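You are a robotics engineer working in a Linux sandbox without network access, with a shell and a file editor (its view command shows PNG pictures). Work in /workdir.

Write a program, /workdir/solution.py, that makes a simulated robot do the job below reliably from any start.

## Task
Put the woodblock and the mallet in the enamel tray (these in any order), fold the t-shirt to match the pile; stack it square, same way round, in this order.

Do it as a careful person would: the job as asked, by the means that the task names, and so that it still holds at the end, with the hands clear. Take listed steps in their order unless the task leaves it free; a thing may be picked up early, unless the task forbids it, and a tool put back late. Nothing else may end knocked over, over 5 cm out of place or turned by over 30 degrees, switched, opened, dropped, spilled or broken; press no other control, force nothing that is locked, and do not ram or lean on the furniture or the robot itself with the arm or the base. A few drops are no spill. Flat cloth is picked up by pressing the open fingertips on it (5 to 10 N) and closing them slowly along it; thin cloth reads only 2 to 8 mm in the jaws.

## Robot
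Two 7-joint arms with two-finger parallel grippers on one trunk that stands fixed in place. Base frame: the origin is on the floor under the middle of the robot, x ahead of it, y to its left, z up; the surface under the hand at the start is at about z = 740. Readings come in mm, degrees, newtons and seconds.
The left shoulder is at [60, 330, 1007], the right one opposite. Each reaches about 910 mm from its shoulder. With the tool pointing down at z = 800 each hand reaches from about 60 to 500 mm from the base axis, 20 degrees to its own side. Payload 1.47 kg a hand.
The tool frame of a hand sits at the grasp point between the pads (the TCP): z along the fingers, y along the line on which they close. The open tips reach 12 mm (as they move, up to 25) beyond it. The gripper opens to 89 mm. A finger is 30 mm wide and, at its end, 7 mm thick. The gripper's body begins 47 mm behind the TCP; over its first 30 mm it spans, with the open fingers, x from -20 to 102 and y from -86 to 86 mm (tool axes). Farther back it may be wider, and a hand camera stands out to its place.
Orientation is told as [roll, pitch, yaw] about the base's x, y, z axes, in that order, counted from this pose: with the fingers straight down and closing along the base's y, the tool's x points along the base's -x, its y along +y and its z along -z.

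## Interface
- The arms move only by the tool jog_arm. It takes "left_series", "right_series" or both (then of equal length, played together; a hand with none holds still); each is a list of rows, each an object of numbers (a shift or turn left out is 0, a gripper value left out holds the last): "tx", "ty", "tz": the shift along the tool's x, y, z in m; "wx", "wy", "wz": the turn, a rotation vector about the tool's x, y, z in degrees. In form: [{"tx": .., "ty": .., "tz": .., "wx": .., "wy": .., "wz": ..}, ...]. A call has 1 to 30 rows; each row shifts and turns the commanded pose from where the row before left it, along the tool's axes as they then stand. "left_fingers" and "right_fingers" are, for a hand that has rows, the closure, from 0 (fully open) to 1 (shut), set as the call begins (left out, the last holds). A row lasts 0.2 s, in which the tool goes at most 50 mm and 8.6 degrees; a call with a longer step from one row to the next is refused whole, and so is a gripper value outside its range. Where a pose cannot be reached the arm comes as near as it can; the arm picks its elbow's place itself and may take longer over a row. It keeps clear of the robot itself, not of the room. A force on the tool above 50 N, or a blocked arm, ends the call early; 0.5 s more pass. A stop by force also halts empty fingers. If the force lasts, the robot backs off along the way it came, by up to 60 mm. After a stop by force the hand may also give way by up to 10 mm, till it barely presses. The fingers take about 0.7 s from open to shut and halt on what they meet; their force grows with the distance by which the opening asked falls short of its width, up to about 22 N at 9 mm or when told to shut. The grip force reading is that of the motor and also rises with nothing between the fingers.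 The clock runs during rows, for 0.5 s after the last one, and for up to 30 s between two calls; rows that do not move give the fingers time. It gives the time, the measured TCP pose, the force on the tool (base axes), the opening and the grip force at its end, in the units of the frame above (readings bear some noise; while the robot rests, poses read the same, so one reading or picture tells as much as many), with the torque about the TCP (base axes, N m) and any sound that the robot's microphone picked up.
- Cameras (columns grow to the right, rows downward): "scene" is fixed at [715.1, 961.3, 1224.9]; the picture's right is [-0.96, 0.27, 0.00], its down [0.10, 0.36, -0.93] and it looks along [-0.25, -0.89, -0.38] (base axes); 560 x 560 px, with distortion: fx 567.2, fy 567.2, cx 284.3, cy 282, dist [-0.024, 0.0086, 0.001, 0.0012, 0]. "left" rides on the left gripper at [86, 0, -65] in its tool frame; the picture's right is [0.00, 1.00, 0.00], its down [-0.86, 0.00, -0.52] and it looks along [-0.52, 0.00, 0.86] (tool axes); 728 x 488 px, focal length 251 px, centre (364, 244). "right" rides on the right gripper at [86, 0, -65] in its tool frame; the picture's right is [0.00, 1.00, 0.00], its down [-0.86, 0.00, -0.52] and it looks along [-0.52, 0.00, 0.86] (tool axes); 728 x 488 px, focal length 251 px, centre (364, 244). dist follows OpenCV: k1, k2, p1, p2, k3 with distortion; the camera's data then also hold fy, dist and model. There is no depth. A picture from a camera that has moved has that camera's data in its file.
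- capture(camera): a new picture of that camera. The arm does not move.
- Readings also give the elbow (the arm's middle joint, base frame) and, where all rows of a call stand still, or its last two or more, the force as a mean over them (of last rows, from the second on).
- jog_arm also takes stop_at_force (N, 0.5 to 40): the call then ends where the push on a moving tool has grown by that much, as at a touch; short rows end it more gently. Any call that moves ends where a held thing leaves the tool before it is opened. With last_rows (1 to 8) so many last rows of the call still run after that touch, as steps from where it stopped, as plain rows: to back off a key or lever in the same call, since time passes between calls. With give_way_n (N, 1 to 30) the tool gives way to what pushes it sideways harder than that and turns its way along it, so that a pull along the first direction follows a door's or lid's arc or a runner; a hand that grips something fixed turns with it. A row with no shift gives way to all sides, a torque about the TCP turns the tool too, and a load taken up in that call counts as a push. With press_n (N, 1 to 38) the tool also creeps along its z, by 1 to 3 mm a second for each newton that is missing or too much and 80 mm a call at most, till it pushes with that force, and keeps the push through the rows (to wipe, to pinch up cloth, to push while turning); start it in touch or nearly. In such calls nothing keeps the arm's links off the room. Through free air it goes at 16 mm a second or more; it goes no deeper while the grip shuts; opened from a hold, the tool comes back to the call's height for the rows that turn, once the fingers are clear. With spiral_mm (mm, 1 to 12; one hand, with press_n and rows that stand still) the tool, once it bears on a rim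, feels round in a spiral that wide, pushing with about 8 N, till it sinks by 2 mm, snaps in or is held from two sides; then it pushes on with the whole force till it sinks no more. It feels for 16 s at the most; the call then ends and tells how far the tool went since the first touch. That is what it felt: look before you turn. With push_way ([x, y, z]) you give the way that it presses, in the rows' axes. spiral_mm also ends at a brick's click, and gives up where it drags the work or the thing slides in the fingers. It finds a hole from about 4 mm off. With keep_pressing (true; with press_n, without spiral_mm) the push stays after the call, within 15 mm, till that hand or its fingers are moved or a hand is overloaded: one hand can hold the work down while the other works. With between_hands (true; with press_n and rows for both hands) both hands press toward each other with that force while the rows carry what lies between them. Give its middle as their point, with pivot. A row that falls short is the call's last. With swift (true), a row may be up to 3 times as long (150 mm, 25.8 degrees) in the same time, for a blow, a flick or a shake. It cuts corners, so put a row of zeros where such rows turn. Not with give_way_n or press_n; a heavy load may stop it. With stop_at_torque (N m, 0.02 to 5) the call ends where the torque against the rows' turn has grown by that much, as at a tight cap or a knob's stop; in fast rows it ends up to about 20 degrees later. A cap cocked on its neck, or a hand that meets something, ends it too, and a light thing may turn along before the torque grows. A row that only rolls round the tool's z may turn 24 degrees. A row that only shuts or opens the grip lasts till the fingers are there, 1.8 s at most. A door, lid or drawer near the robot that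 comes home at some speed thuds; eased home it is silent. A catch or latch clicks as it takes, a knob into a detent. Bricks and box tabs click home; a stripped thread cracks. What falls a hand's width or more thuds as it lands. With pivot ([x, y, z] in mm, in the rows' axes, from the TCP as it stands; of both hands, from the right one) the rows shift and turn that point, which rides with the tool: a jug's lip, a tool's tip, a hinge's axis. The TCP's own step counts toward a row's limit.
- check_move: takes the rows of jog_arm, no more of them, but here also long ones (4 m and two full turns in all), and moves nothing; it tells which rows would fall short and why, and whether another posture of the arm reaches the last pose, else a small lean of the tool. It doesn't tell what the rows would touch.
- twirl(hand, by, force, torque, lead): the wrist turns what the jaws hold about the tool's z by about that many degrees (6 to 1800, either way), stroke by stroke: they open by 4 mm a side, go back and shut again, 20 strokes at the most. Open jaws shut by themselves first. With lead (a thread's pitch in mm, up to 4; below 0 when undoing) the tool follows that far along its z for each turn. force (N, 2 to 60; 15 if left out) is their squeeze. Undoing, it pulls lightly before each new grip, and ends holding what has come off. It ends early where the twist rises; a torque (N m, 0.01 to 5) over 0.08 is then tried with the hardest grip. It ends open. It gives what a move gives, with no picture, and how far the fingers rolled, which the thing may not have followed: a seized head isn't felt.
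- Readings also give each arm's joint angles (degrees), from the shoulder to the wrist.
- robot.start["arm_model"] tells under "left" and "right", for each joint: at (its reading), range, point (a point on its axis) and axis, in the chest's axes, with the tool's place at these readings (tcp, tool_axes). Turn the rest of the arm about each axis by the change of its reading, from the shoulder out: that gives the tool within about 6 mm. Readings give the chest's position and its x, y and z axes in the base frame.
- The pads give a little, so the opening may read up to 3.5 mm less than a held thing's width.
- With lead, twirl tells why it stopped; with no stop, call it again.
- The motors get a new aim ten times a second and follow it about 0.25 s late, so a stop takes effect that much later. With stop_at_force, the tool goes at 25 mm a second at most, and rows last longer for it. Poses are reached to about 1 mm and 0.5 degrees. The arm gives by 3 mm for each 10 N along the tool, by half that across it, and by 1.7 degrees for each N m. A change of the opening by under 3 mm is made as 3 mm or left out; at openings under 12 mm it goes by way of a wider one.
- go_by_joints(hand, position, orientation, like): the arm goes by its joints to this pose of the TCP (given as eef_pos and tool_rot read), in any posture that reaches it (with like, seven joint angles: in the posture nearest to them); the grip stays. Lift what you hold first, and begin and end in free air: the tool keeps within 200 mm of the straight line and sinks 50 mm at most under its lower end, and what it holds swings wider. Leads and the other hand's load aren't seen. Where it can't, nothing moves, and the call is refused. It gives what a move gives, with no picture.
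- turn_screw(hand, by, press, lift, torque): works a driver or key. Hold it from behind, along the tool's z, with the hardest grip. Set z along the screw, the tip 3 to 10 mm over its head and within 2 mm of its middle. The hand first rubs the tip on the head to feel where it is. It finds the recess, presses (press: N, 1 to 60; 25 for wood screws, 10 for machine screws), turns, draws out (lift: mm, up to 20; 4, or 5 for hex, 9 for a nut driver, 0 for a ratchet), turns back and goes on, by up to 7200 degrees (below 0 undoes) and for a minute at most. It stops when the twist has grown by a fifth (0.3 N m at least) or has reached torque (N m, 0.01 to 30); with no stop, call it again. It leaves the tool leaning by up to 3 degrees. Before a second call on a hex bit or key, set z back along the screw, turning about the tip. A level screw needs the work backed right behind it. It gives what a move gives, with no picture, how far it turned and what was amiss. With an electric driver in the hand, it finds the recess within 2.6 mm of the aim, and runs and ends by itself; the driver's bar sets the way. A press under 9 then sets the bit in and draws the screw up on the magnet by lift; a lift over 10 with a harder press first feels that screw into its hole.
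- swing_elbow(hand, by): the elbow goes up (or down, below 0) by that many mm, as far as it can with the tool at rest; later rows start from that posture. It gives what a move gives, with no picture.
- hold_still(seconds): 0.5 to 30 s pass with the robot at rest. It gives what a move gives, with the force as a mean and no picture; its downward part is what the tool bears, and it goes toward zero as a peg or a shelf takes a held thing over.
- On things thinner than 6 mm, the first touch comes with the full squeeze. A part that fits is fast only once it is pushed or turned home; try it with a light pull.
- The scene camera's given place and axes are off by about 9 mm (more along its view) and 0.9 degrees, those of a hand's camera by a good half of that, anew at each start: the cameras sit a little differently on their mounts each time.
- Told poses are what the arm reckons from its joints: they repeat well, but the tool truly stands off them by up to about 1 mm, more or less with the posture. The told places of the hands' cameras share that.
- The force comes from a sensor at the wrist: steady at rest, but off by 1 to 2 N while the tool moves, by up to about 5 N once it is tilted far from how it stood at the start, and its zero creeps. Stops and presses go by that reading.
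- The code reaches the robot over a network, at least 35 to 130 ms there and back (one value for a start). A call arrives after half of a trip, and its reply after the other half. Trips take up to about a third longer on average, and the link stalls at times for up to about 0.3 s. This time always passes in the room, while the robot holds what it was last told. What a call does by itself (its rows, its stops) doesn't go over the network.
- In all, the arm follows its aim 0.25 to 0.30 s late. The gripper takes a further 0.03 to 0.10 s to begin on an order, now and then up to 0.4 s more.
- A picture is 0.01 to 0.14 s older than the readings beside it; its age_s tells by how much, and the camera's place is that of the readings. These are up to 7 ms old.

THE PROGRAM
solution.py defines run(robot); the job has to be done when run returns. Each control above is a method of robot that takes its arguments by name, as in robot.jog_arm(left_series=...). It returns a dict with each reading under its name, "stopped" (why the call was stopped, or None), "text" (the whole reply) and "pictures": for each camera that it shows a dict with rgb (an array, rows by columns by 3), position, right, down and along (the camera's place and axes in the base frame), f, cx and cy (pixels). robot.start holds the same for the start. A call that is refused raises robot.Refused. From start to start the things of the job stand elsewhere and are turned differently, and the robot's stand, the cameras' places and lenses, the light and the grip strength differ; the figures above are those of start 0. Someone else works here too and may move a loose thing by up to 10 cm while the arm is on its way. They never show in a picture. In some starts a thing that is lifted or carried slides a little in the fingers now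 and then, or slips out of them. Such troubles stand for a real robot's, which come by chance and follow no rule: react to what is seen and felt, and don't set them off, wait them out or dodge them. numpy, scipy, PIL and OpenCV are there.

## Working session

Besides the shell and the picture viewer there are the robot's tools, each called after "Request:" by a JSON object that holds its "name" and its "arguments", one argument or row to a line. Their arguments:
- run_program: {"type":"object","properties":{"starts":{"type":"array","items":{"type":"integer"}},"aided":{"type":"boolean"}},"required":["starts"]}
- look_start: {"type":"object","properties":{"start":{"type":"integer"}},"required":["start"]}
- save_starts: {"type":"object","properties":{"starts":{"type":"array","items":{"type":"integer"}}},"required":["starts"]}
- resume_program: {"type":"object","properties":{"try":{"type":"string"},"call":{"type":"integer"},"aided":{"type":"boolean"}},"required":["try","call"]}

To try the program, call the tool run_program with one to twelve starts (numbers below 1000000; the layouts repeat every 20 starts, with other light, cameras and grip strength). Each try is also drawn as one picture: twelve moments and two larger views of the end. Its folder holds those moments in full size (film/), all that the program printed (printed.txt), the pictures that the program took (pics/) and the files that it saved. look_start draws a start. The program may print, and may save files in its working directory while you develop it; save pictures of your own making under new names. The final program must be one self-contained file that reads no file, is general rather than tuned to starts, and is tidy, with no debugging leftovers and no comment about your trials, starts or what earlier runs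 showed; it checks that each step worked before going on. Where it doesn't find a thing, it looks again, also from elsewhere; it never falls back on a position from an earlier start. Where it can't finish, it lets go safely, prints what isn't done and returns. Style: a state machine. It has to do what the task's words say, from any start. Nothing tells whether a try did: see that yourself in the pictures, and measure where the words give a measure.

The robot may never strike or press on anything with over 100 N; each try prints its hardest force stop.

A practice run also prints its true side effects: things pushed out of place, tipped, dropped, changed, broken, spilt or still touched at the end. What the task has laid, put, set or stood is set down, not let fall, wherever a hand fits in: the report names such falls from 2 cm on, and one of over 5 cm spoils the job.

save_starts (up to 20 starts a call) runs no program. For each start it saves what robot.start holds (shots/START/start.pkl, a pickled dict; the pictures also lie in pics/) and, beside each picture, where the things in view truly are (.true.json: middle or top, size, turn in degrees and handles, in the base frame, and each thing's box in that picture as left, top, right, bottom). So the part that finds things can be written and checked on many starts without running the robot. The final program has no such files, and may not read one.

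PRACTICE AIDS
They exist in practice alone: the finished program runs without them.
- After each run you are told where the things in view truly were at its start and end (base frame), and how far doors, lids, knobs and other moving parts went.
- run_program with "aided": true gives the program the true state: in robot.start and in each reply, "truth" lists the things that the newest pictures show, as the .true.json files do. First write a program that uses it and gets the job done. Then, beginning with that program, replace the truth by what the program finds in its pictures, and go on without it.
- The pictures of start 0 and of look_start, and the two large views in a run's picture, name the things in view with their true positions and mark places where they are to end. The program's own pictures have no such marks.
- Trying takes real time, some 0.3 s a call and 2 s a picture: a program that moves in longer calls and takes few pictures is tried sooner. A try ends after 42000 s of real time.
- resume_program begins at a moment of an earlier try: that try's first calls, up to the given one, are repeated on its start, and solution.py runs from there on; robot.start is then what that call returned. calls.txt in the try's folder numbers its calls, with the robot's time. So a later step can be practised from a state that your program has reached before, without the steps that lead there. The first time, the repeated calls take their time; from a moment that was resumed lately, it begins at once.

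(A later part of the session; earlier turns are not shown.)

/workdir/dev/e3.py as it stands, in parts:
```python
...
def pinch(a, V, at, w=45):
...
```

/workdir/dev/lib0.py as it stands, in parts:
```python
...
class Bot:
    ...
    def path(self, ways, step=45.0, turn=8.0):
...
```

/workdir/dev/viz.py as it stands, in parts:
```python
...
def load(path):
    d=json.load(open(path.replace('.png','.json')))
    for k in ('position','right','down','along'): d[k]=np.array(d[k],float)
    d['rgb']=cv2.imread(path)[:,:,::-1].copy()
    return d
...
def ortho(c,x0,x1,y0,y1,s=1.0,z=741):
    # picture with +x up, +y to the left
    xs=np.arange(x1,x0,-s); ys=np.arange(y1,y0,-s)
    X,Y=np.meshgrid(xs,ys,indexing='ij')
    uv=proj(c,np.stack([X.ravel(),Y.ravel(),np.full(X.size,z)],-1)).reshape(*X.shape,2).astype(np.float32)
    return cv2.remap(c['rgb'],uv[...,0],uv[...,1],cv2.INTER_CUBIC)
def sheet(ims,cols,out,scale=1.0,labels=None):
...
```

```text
[ 3452| 92.2] pinch     l:[692,247,741,0,0,0] F[0,-1,7] w3.7 e447 r:[377,219,747,1,0,0] F[0,-2,11] w34.4 e-135 
[ 3519| 93.5] fold      l:[691,205,795,0,0,0] F[0,0,0] w3.7 e420 r:[375,192,776,0,0,0] F[0,0,0] w30.4 e-156 stopped in row 3 (right hand): the held thing left the tool; the commanded pose is now the
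[ 3581| 96.8] release   l:[691,194,944,0,0,0] F[0,0,0] w39.7 e382 r:[375,180,926,0,0,0] F[0,0,0] w40.3 e-193 
   SHORT right [ 480.  -23. 1160.    0.  -14.    0.] [ 474.  -25. 1152.   -0.  -13.    0.] 
   truth side [[715, 237, 745], [722, -40, 746], [419, -50, 741], [378, 219, 773], [297, 92, 742]] 778.0 0.86
[ 3642|105.8] down      l:[419,-39,741,1,0,0] F[-1,-1,7] w45.9 e326 r:[705,-30,741,1,5,2] F[0,0,2] w45.6 e-224 
[ 3722|107.3] pinch     l:[420,-39,744,0,0,-1] F[0,-2,8] w5.6 e327 r:[706,-29,743,1,6,3] F[0,1,6] w3.1 e-225 
[ 3853|110.0] fold      l:[418,85,761,1,0,0] F[0,0,0] w4.3 e411 r:[703,86,760,1,15,10] F[0,0,-1] w3.1 e-187 
[ 3938|113.3] release   l:[418,97,911,1,0,0] F[0,0,0] w39.7 e444 r:[704,98,909,1,15,10] F[0,0,0] w40.3 e-189 
   SHORT right [ 480.  -23. 1160.    0.  -14.    0.] [ 5.080e+02 -3.400e+01  1.136e+03  0.000e+00 -1.100e+01  1.000e+00] 
   truth side [[715, 242, 742], [720, 81, 753], [421, 82, 749], [376, 209, 773], [301, 77, 742]] 778.0 0.61
[ 4042|130.1] down      l:[301,167,741,270,0,-10] F[0,-1,4] w60.1 e334 r:[300,27,741,-269,0,10] F[0,0,0] w60.1 e-258 
[ 4122|132.2] pinch     l:[305,165,745,270,1,-10] F[1,0,13] w0.0 e336 r:[301,28,742,-270,0,10] F[-1,-2,9] w2.8 e-258 
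[ 4220|135.8] half      l:[687,170,777,270,0,-10] F[0,0,0] w0.0 e252 r:[688,31,779,-269,8,15] F[0,0,0] w2.8 e-240 
[ 4279|139.1] release   l:[699,171,926,270,0,-10] F[0,0,0] w40.0 e267 r:[700,31,928,-270,8,15] F[0,0,0] w40.0 e-237 
   SHORT left [ 480.  227. 1160.    0.  -14.    0.] [ 478.  230. 1156.    7.  -14.   -0.] 
   SHORT right [ 480.  -23. 1160.    0.  -14.    0.] [ 476.  -30. 1153.  -12.  -13.   -0.] 
   truth half [[696, 260, 742], [709, 84, 753], [574, 51, 760], [413, 108, 750], [641, 44, 772]] 791.0 0.4

start 15: the program ran to its end; ended at 145 s after 88 calls; force stops 0; side effects: none; picture: runs/004_start15/film.png
truly, at the start (base frame, mm): woodblock middle [320.0, 288.0, 765.0], turned 24.0 degrees; tray top [451.0, 459.0, 744.0], turned -76.0 degrees; mallet middle [486.0, 243.0, 760.0], turned 136.0 degrees; yellow t-shirt middle [492.0, 33.0, 771.0], its own corners (two of the hem, then the upper outer ends) [[415.0, 26.0, 741.0], [487.0, 36.0, 741.0], [543.0, -68.0, 741.0], [438.0, 109.0, 741.0]], the middle of its top edge [577.0, 9.0, 745.0], 20% lying open; folded yellow t-shirt middle [426.0, -361.0, 771.0], turned -67.0 degrees; folded yellow t-shirt middle [433.0, -354.0, 750.0], turned -70.0 degrees
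truly, at the end (base frame, mm): woodblock middle [400.0, 481.0, 769.0], turned 104.0 degrees; tray top [451.0, 459.0, 744.0], turned -76.0 degrees; mallet middle [459.0, 427.0, 764.0], turned 104.0 degrees; yellow t-shirt middle [603.0, 50.0, 750.0], its own corners (two of the hem, then the upper outer ends) [[682.0, 215.0, 746.0], [678.0, -109.0, 746.0], [556.0, -64.0, 777.0], [581.0, 148.0, 758.0]], the middle of its top edge [683.0, 23.0, 762.0], 42% lying open
0,0] w0.0 e276 r:[396,206,829,-1,-1,0] F[0,0,0] w0.0 e-127 
   SHORT left [693. 197. 988.  -1.  -1.   0.] [692. 198. 908.  -1.  -1.   0.] 
   SHORT right [396. 194. 979.  -1.  -1.   0.] [396. 194. 863.  -1.  -1.   0.] 
[ 3131| 94.8] release   l:[692,198,908,-1,-1,0] F[0,0,0] w39.9 e266 r:[396,194,863,-1,-1,0] F[0,0,0] w39.9 e-142 
   truth side [[712, 215, 746], [708, -104, 745], [419, -101, 747], [403, 255, 741], [290, 50, 742]] 768.0 0.93
   SHORT left [419. -87. 870.  -1.   0.   0.] [410. -62. 888.  -1.  -1.   0.] 
   SHORT left [419. -87. 737.  -1.   0.   0.] [411. -64. 878.  -1.  -1.   0.] 
   SHORT right [692. -94. 737.  -1.   0.   0.] [693. -94. 831.  -1.  -0.  -0.] 
[ 3168|102.5] down      l:[411,-64,878,-1,-1,0] F[0,0,0] w45.2 e208 r:[693,-94,831,-1,0,0] F[0,0,0] w44.8 e-207 
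[ 3178|104.7] pinch     l:[411,-64,876,-1,-1,0] F[0,0,0] w0.0 e209 r:[692,-95,829,-1,0,0] F[0,0,0] w0.0 e-207 
   SHORT left [421.  40. 760.  -1.  -0. -30.] [421.  18. 788.  -1.   0. -19.] 
   SHORT right [694.  40. 761.  -1.  10. -24.] [691.  12. 788.  -0.   8. -14.] 
[ 3196|108.0] fold      l:[421,18,788,-1,0,-19] F[0,0,0] w0.0 e263 r:[691,12,788,0,8,-14] F[0,0,0] w0.0 e-157 
   SHORT left [421.  30. 938.  -1.   0. -19.] [422.  30. 818.  -1.   0. -19.] 
   SHORT right [692.  24. 938.  -0.   8. -14.] [690.  17. 798.  -1.   8. -14.] 
[ 3210|110.4] release   l:[421,30,818,-1,0,-19] F[0,0,0] w39.9 e282 r:[690,17,798,-1,8,-14] F[0,0,0] w39.9 e-159 
   truth side [[712, 215, 746], [708, -104, 745], [419, -101, 747], [403, 255, 741], [290, 50, 742]] 768.0 0.93
[ 3291|125.8] down      l:[300,130,740,269,0,-10] F[0,1,4] w60.0 e335 r:[298,-8,741,-271,0,10] F[0,0,0] w60.0 e-266 
[ 3386|127.8] pinch     l:[303,127,743,269,0,-10] F[-1,0,15] w2.7 e337 r:[301,-6,744,-271,0,10] F[1,0,9] w3.4 e-265 
   SHORT left [690. 126. 778. 269. -30. -10.] [637. 126. 865. 269. -20. -10.] 
   SHORT right [ 688.  -14.  778. -271.  -27.   12.] [ 627.  -14.  872. -271.  -19.   10.] 
[ 3531|130.8] half      l:[637,126,865,269,-20,-10] F[0,-1,0] w2.7 e227 r:[627,-14,871,-271,-19,10] F[0,0,-1] w3.0 e-223 
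   SHORT left [ 649.  126. 1015.  269.  -20.  -10.] [648. 126. 894. 269. -20. -10.] 
   SHORT right [ 639.  -14. 1022. -271.  -19.   10.] [ 627.  -14.  872. -271.  -19.   10.] 
[ 3604|132.7] release   l:[648,126,894,269,-20,-10] F[0,0,0] w39.5 e264 r:[627,-14,872,-271,-19,10] F[0,0,-1] w40.3 e-223 
   truth half [[682, 215, 746], [678, -109, 746], [556, -64, 777], [581, 148, 758], [683, 23, 762]] 788.0 0.42

start 18: the program ran to its end; ended at 150 s after 88 calls; force stops 0; side effects: none; picture: runs/004_start18/film.png
truly, at the start (base frame, mm): woodblock middle [328.0, 335.0, 765.0], turned 148.0 degrees; tray top [432.0, 548.0, 744.0], turned -93.0 degrees; mallet middle [478.0, 352.0, 760.0], turned -111.0 degrees; yellow t-shirt middle [442.0, 83.0, 771.0], its own corners (two of the hem, then the upper outer ends) [[365.0, 76.0, 741.0], [437.0, 86.0, 741.0], [493.0, -18.0, 741.0], [388.0, 158.0, 741.0]], the middle of its top edge [527.0, 59.0, 745.0], 20% lying open; folded yellow t-shirt middle [421.0, -270.0, 771.0], turned -79.0 degrees; folded yellow t-shirt middle [431.0, -257.0, 750.0], turned -81.0 degrees; enamel tray middle [432.0, 548.0, 752.0], turned -93.0 degrees; washing tub middle [730.0, -289.0, 782.0], turned -82.0 degrees
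truly, at the end (base frame, mm): woodblock middle [388.0, 585.0, 769.0], turned 87.0 degrees; tray top [432.0, 548.0, 744.0], turned -93.0 degrees; mallet middle [431.0, 515.0, 764.0], turned -93.0 degrees; yellow t-shirt middle [550.0, 92.0, 755.0], its own corners (two of the hem, then the upper outer ends) [[633.0, 73.0, 758.0], [630.0, 43.0, 750.0], [555.0, 37.0, 769.0], [521.0, 147.0, 762.0]], the middle of its top edge [663.0, 118.0, 745.0], 24% lying open
n      l:[635,249,740,1,0,0] F[0,-1,8] w46.4 e474 r:[360,243,741,1,0,0] F[-1,0,9] w46.1 e-99 
[ 3310| 89.8] pinch     l:[635,249,742,1,0,0] F[1,0,8] w4.0 e475 r:[360,244,744,1,0,0] F[0,1,7] w6.5 e-100 
[ 3466| 92.7] fold      l:[637,131,758,1,-1,30] F[0,0,0] w4.0 e302 r:[361,122,759,1,-1,29] F[-1,2,-2] w5.9 e-235 
   SHORT left [638. 116. 910.   1.  -1.  30.] [637. 131. 759.   1.  -1.  30.] 
   SHORT right [363. 114. 910.   1.  -1.  30.] [361. 110. 790.   1.  -1.  29.] 
[ 3543| 94.5] release   l:[637,131,759,1,-1,30] F[0,0,0] w40.0 e302 r:[361,111,789,1,-1,29] F[-1,1,-2] w40.0 e-261 
   truth side [[656, 117, 761], [658, -37, 742], [361, -31, 741], [365, 123, 749], [241, 114, 742]] 789.0 0.65
[ 3650|102.6] down      l:[360,-20,742,1,0,-1] F[0,-2,10] w46.1 e408 r:[644,-25,741,1,0,1] F[-1,0,5] w45.5 e-251 
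[ 3776|105.0] pinch     l:[361,-18,745,1,1,0] F[0,0,7] w5.2 e408 r:[644,-24,742,1,1,0] F[-1,1,7] w3.2 e-250 
   SHORT left [359.  55. 757.   1.   1. -30.] [359.  45. 772.   1.  -0. -20.] 
   SHORT right [639.  77. 759.   1.   6. -27.] [637.  50. 783.   1.   3. -15.] 
[ 3879|107.0] fold      l:[359,45,771,1,0,-20] F[0,-1,0] w5.2 e544 r:[637,50,783,1,3,-15] F[0,0,0] w3.2 e-145 
   SHORT left [359.  57. 922.   1.  -0. -20.] [358.  56. 801.   1.  -0. -20.] 
   SHORT right [636.  62. 933.   1.   3. -15.] [636.  53. 794.   1.   3. -15.] 
[ 3957|109.1] release   l:[358,56,801,1,0,-20] F[0,0,0] w40.0 e552 r:[636,53,794,1,3,-15] F[0,-1,0] w40.3 e-145 
   truth side [[660, 94, 761], [658, 48, 753], [361, 44, 749], [370, 108, 749], [247, 105, 742]] 789.0 0.45
[ 4044|125.0] down      l:[250,164,739,271,0,-10] F[0,0,1] w59.6 e367 r:[251,24,742,-269,0,10] F[0,0,0] w59.6 e-271 
[ 4261|130.6] pinch     l:[250,165,742,271,0,-10] F[-2,0,9] w4.3 e369 r:[254,26,744,-269,0,10] F[1,0,7] w4.3 e-271 
   SHORT left [632. 173. 778. 271. -30. -11.] [606. 171. 843. 271. -23. -11.] 
   SHORT right [ 635.   33.  778. -269.  -30.    9.] [ 596.   31.  849. -269.  -22.    9.] 
[ 4347|133.8] half      l:[606,171,843,271,-23,-11] F[0,0,0] w4.0 e257 r:[595,31,848,-269,-22,9] F[-1,0,-2] w4.3 e-206 
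   SHORT left [618. 171. 993. 271. -23. -11.] [618. 171. 874. 271. -23. -11.] 
   SHORT right [ 608.   31.  999. -269.  -22.    9.] [ 595.   31.  853. -269.  -22.    9.] 
[ 4382|135.7] release   l:[618,171,874,271,-23,-11] F[0,0,0] w40.3 e263 r:[594,31,852,-269,-22,9] F[-2,0,-1] w40.3 e-204 
   truth half [[633, 73, 758], [630, 43, 750], [555, 37, 769], [521, 147, 762], [663, 118, 745]] 783.0 0.24
```

```bash
cd /workdir
python3 - <<'E'
import sys,glob; sys.path.insert(0,'dev')
from viz import *
ims=[];lab=[]
for s in (1,6,5,8,4,12):
    fs=sorted(glob.glob(f'runs/004_start{s}/pics/*.png'))
    looks=[f for i,f in enumerate(fs) if f.endswith('right.png') and i+1<len(fs) and fs[i+1].endswith('scene.png') and i>5]
    looks=[f for f in looks if load(f)['position'][2]>1150 and abs(load(f)['along'][0]-0.29)<0.25][-5:]
    xe={1:250,6:200,5:200,8:200,4:300,12:250}[s]; cy={1:52,6:102,5:52,8:-48,4:-48,12:102}[s]
    for f in looks:
        ims.append(ortho(load(f),xe-30,xe+520,cy-280,cy+280,1.5,748)); lab.append(f'{s} {f[-13:-4]}')
sheet(ims,5,'pics/t.png',0.9,lab)
E
```

```text
(no output)
```

View /workdir/pics/t.png

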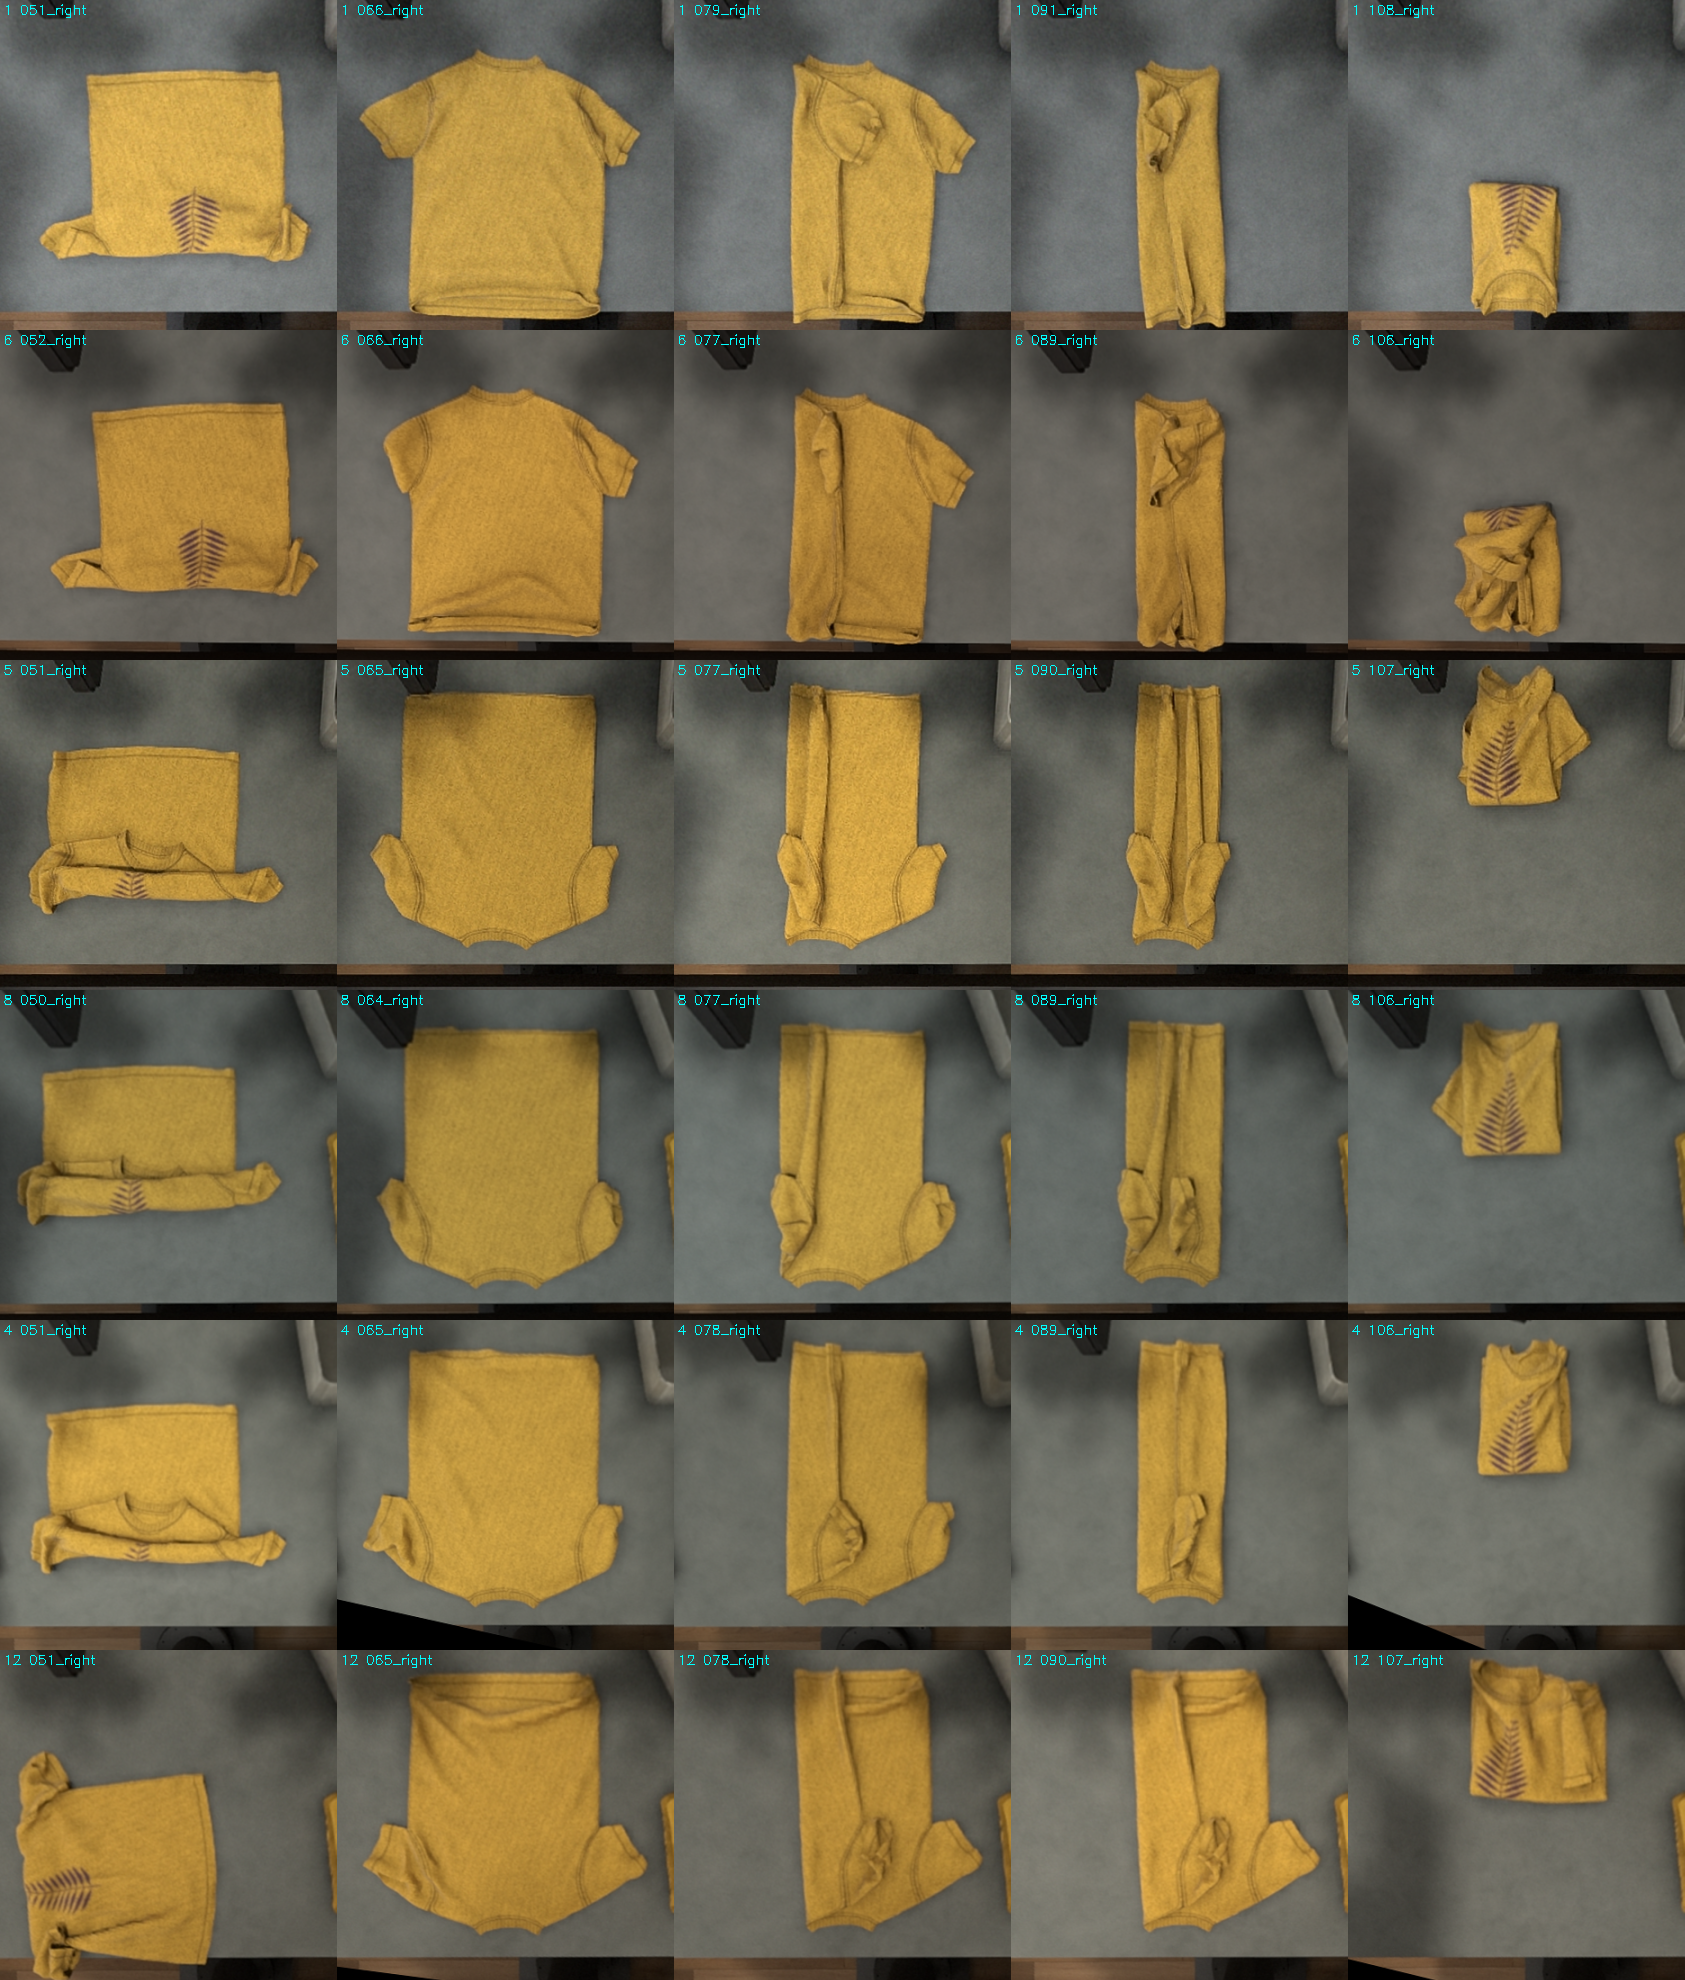

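```bash
cd /workdir
python3 - <<'E'
import sys,glob; sys.path.insert(0,'dev')
from viz import *
ims=[];lab=[]
for s in (1,5,12):
    fs=sorted(glob.glob(f'runs/004_start{s}/pics/*scene.png'))
    for i in (2,4,8):
        ims.append(load(fs[i])['rgb'][0:420,40:500]); lab.append(f'{s} {fs[i][-13:-4]}')
sheet(ims,3,'pics/t.png',1.0,lab)
E
grep -h -B1 -A6 "79 N" runs/004_start12/printed.txt | cut -c1-100 | head -3; grep -h "woodblock\|carry\|set  \|mallet\|moved" runs/004_start10/printed.txt | cut -c1-110
```

```text
[ 3927|130.8] down      l:[308,168,740,272,0,-10] F[0,0,0] w60.0 e334 r:[311,27,741,-268,0,10] F[0,1
[ 3967|131.9] pinch     l:[308,168,742,272,0,-10] F[0,0,2] w13.6 e335 r:[314,28,744,-268,0,10] F[0,0
[ 4101|135.4] half      l:[687,178,780,272,0,-10] F[0,0,0] w2.4 e245 r:[690,37,778,-268,8,14] F[0,0,
[   43|  7.8] woodblock l:[346,340,767,104,0,0] F[0,0,0] w0.0 e446 r:[439,-168,1080,0,-12,0] F[0,0,0] w88.7 e-
[   82| 12.9] carry     l:[374,551,779,174,0,0] F[0,0,0] w0.0 e419 r:[439,-168,1080,0,-12,0] F[0,0,0] w88.7 e-
[   91| 14.6] set       l:[373,551,764,174,0,0] F[0,0,0] w0.0 e432 r:[439,-168,1080,0,-12,0] F[0,0,0] w88.7 e-
[  143| 24.4] mallet    l:[592,278,743,44,0,0] F[0,0,0] w20.1 e465 r:[439,-168,1080,0,-12,0] F[0,0,0] w88.7 e-
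[  181| 29.3] carry     l:[431,478,755,-6,0,0] F[0,0,-1] w20.1 e547 r:[439,-168,1080,0,-12,0] F[0,0,0] w88.7 e
[  197| 31.0] set       l:[431,479,747,-6,0,0] F[0,0,0] w20.1 e550 r:[439,-168,1080,0,-12,0] F[0,0,0] w88.7 e-
```

View /workdir/pics/t.png

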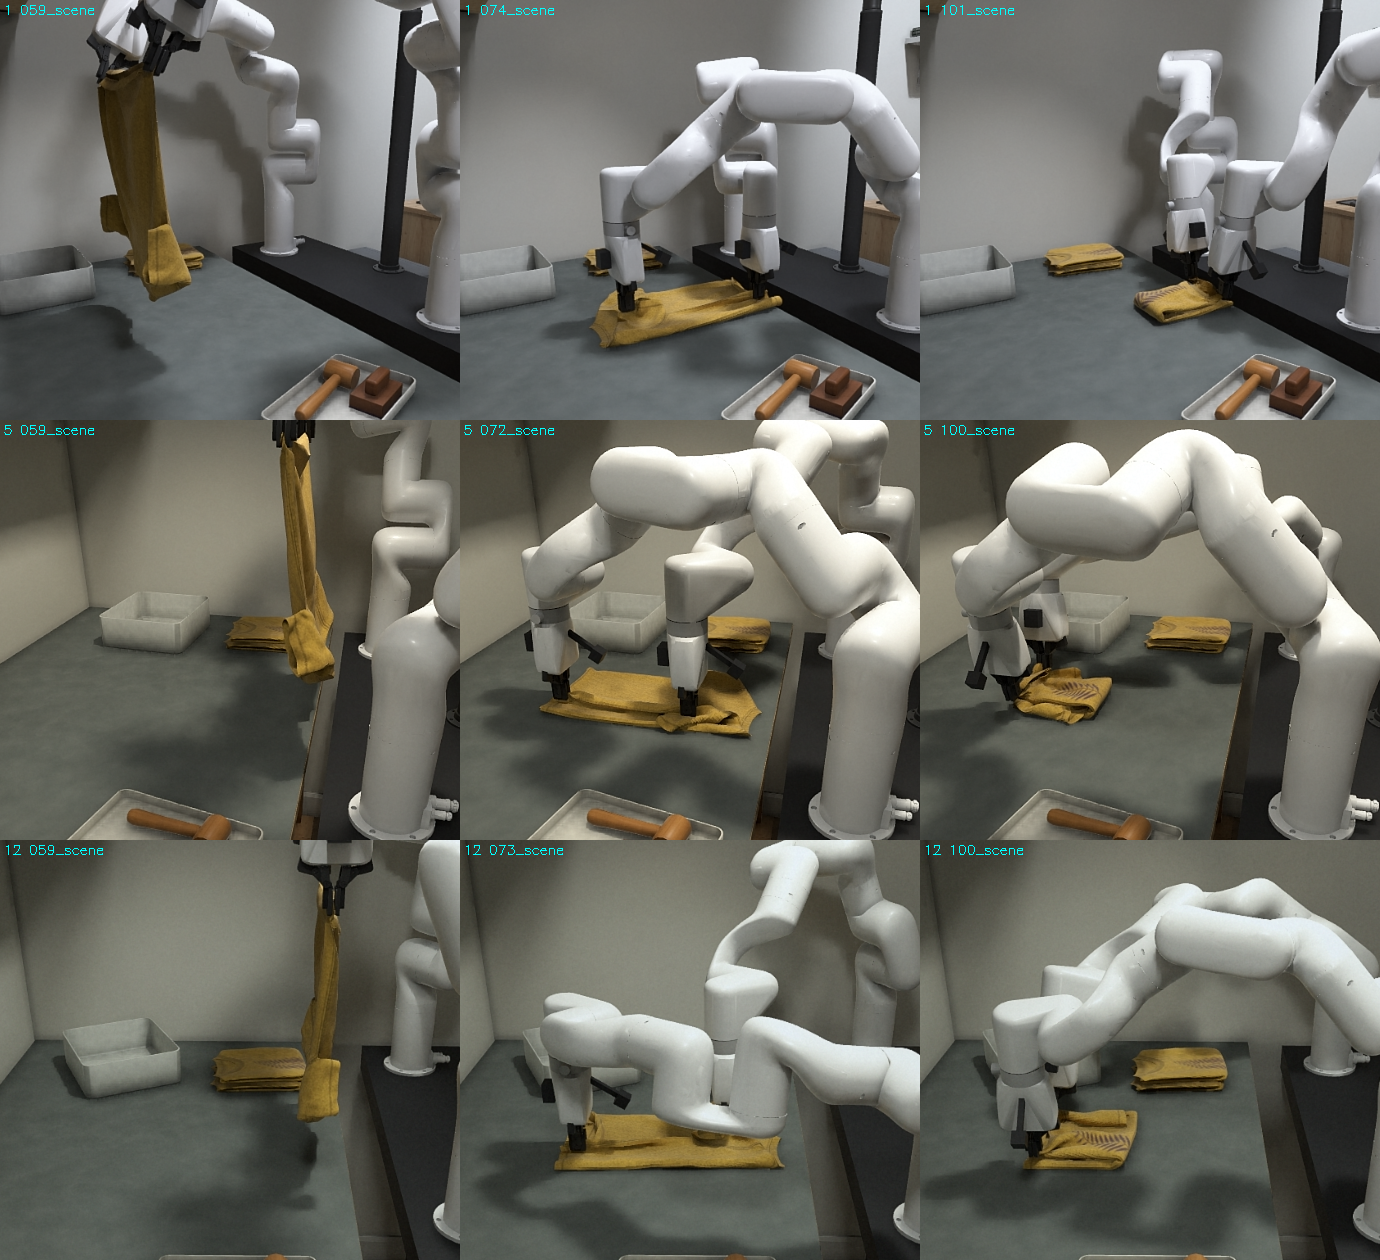

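```bash
cd /workdir; ls; wc dev/*; cat dev/motion.py
```

```text
dev
pics
runs
shots
solution.py
start0
   17    62   672 dev/devtools.py
   42   227  2091 dev/e1.py
   41   338  2584 dev/e2.py
  188  1529  9188 dev/e3.py
  119   508  4344 dev/lib0.py
   40   136  2027 dev/mock.py
  144   732  5942 dev/motion.py
   26    73  1318 dev/viz.py
  617  3605 28166 total
import numpy as np
import cv2
from scipy.spatial.transform import Rotation

HANDS = ("left", "right")
SIDE = {"left": 1.0, "right": -1.0}
TABLE = 740.0
TIP = 25.0
GIVE = 0.45
DOWN = np.diag([-1.0, 1.0, -1.0])


def unit(v):
    return np.asarray(v, float) / max(np.linalg.norm(v), 1e-9)


def heading(v):
    return float(np.degrees(np.arctan2(v[1], v[0])))


def towards(angle):
    return np.array([np.cos(np.radians(angle)), np.sin(np.radians(angle))])


def across(v):
    return np.array([-v[1], v[0]], float)


def near_angle(angle, to, period=360.0):
    return to + (angle - to + period / 2) % period - period / 2


def pose(xy, z, yaw, lean=(0.0, 0.0)):
    """Place of the shut fingertips, turn about the vertical, and the way the fingers lean (degrees)."""
    return np.array([xy[0], xy[1], z, yaw, lean[0], lean[1]], float)


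def tool_frame(p):
    turn = Rotation.from_rotvec([p[5], -p[4], 0], degrees=True) * Rotation.from_euler("z", p[3], degrees=True)
    axes = turn.as_matrix() @ DOWN
    return p[:3] - TIP * axes[:, 2], axes


def closure(width):
    return float(np.clip(1 - width / 89.0, 0, 1))


class Arms:
    """Moves the hands through poses given in the base frame."""

    def __init__(self, robot):
        self.robot = robot
        self.last = robot.start
        self.aim = {h: self.measured(h, 0.0) for h in HANDS}

    def measured(self, hand, yaw_near=None):
        axes = Rotation.from_euler("xyz", self.last[hand + "_tool_rot"], degrees=True).as_matrix() @ DOWN
        z = axes[:, 2]
        lean = unit(z[:2]) * np.degrees(np.arccos(np.clip(-z[2], -1, 1)))
        upright = Rotation.from_rotvec([-lean[1], lean[0], 0], degrees=True).as_matrix() @ axes
        yaw = near_angle(heading(-upright[:2, 0]), self.aim[hand][3] if yaw_near is None else yaw_near)
        tip = np.array(self.last[hand + "_eef_pos"]) + TIP * z
        return pose(tip, tip[2], yaw, lean)

    def force(self, hand):
        return np.array(self.last[hand + "_wrist_force"], float)

    def width(self, hand):
        return self.last[hand + "_grip_width"]

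    def steps(self, ways, step, turn):
        """Cuts the ways into rows that the robot accepts; all hands pass their waypoints together."""
        at = {h: self.aim[h] for h in ways}
        out = {h: [] for h in ways}
        for k in range(len(next(iter(ways.values())))):
            n = 1
            for h in ways:
                d = ways[h][k] - at[h]
                shift = np.linalg.norm(d[:3]) + TIP * np.radians(np.linalg.norm(d[4:]))
                spin = np.hypot(d[3], np.linalg.norm(d[4:])) * 1.08
                n = max(n, int(np.ceil(shift / step)), int(np.ceil(spin / turn)))
            for h in ways:
                out[h] += [at[h] + (ways[h][k] - at[h]) * i / n for i in range(1, n + 1)]
                at[h] = ways[h][k]
        return out

    @staticmethod
    def rows(start, poses):
        place, axes = tool_frame(start)
        out = []
        for p in poses:
            to, to_axes = tool_frame(p)
            shift = axes.T @ (to - place) / 1000
            spin = Rotation.from_matrix(axes.T @ to_axes).as_rotvec(degrees=True)
            out.append(dict(zip(("tx", "ty", "tz", "wx", "wy", "wz"), map(float, (*shift, *spin)))))
            place, axes = to, to_axes
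        return out

    def go(self, ways, widths=None, step=48.0, turn=8.0, **options):
        """Follows the waypoints of one or both hands. True if nothing stopped them and all arrived."""
        ways = {h: list(np.atleast_2d(w)) for h, w in ways.items()}
        path = self.steps(ways, step, turn)
        arrived = True
        for first in range(0, len(next(iter(path.values()))), 30):
            part = {h: p[first:first + 30] for h, p in path.items()}
            call = {h + "_series": self.rows(self.aim[h], p) for h, p in part.items()}
            call.update({h + "_fingers": closure(w) for h, w in (widths or {}).items()})
            self.last = self.robot.jog_arm(**call, **options)
            stopped = bool(self.last["stopped"])
            for h, p in part.items():
                seen = self.measured(h, self.aim[h][3] if stopped else p[-1][3])
                seen[:3] -= GIVE * self.force(h)
                short = np.linalg.norm(seen[:3] - p[-1][:3]) > 6 or np.abs(seen[3:] - p[-1][3:]).max() > 4
                crept = "press_n" in options
                self.aim[h] = seen if stopped or short or crept else p[-1]
                arrived = arrived and not stopped and (crept or not short)
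                if short and not stopped and not crept: print("   SHORT", h, np.round(p[-1]), np.round(seen), self.last["text"].split("time:")[0][:300])  #DEV
            if not arrived:
                break
        return arrived

    def travel(self, to, widths=None):
        """Takes both hands to new poses in free air, circling each other so that they stay apart."""
        ends = [self.aim, to]
        spans = [p["left"][:2] - p["right"][:2] for p in ends]
        angles = [near_angle(heading(s), 90) for s in spans]
        turning = max(abs(angles[1] - angles[0]), *(abs(to[h][3] - self.aim[h][3]) / 2 for h in HANDS))
        ways = {h: [] for h in HANDS}
        for t in (0.2, 0.4, 0.6, 0.8, 1.0):
            mixed = {h: (1 - t) * self.aim[h] + t * to[h] for h in HANDS}
            middle = (mixed["left"][:2] + mixed["right"][:2]) / 2
            gap = (1 - t) * np.linalg.norm(spans[0]) + t * np.linalg.norm(spans[1])
            if t < 1 and turning > 20:
                gap = max(gap, 310)
            for h in HANDS:
                mixed[h][:2] = middle + SIDE[h] * gap / 2 * towards((1 - t) * angles[0] + t * angles[1])
                ways[h].append(mixed[h])
        return self.go(ways, widths)

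    def raised(self, hand, by):
        return self.aim[hand] + np.array([0, 0, by, 0, 0, 0])

    def fingers(self, widths, **options):
        return self.go({h: self.aim[h] for h in widths}, widths, **options)
```

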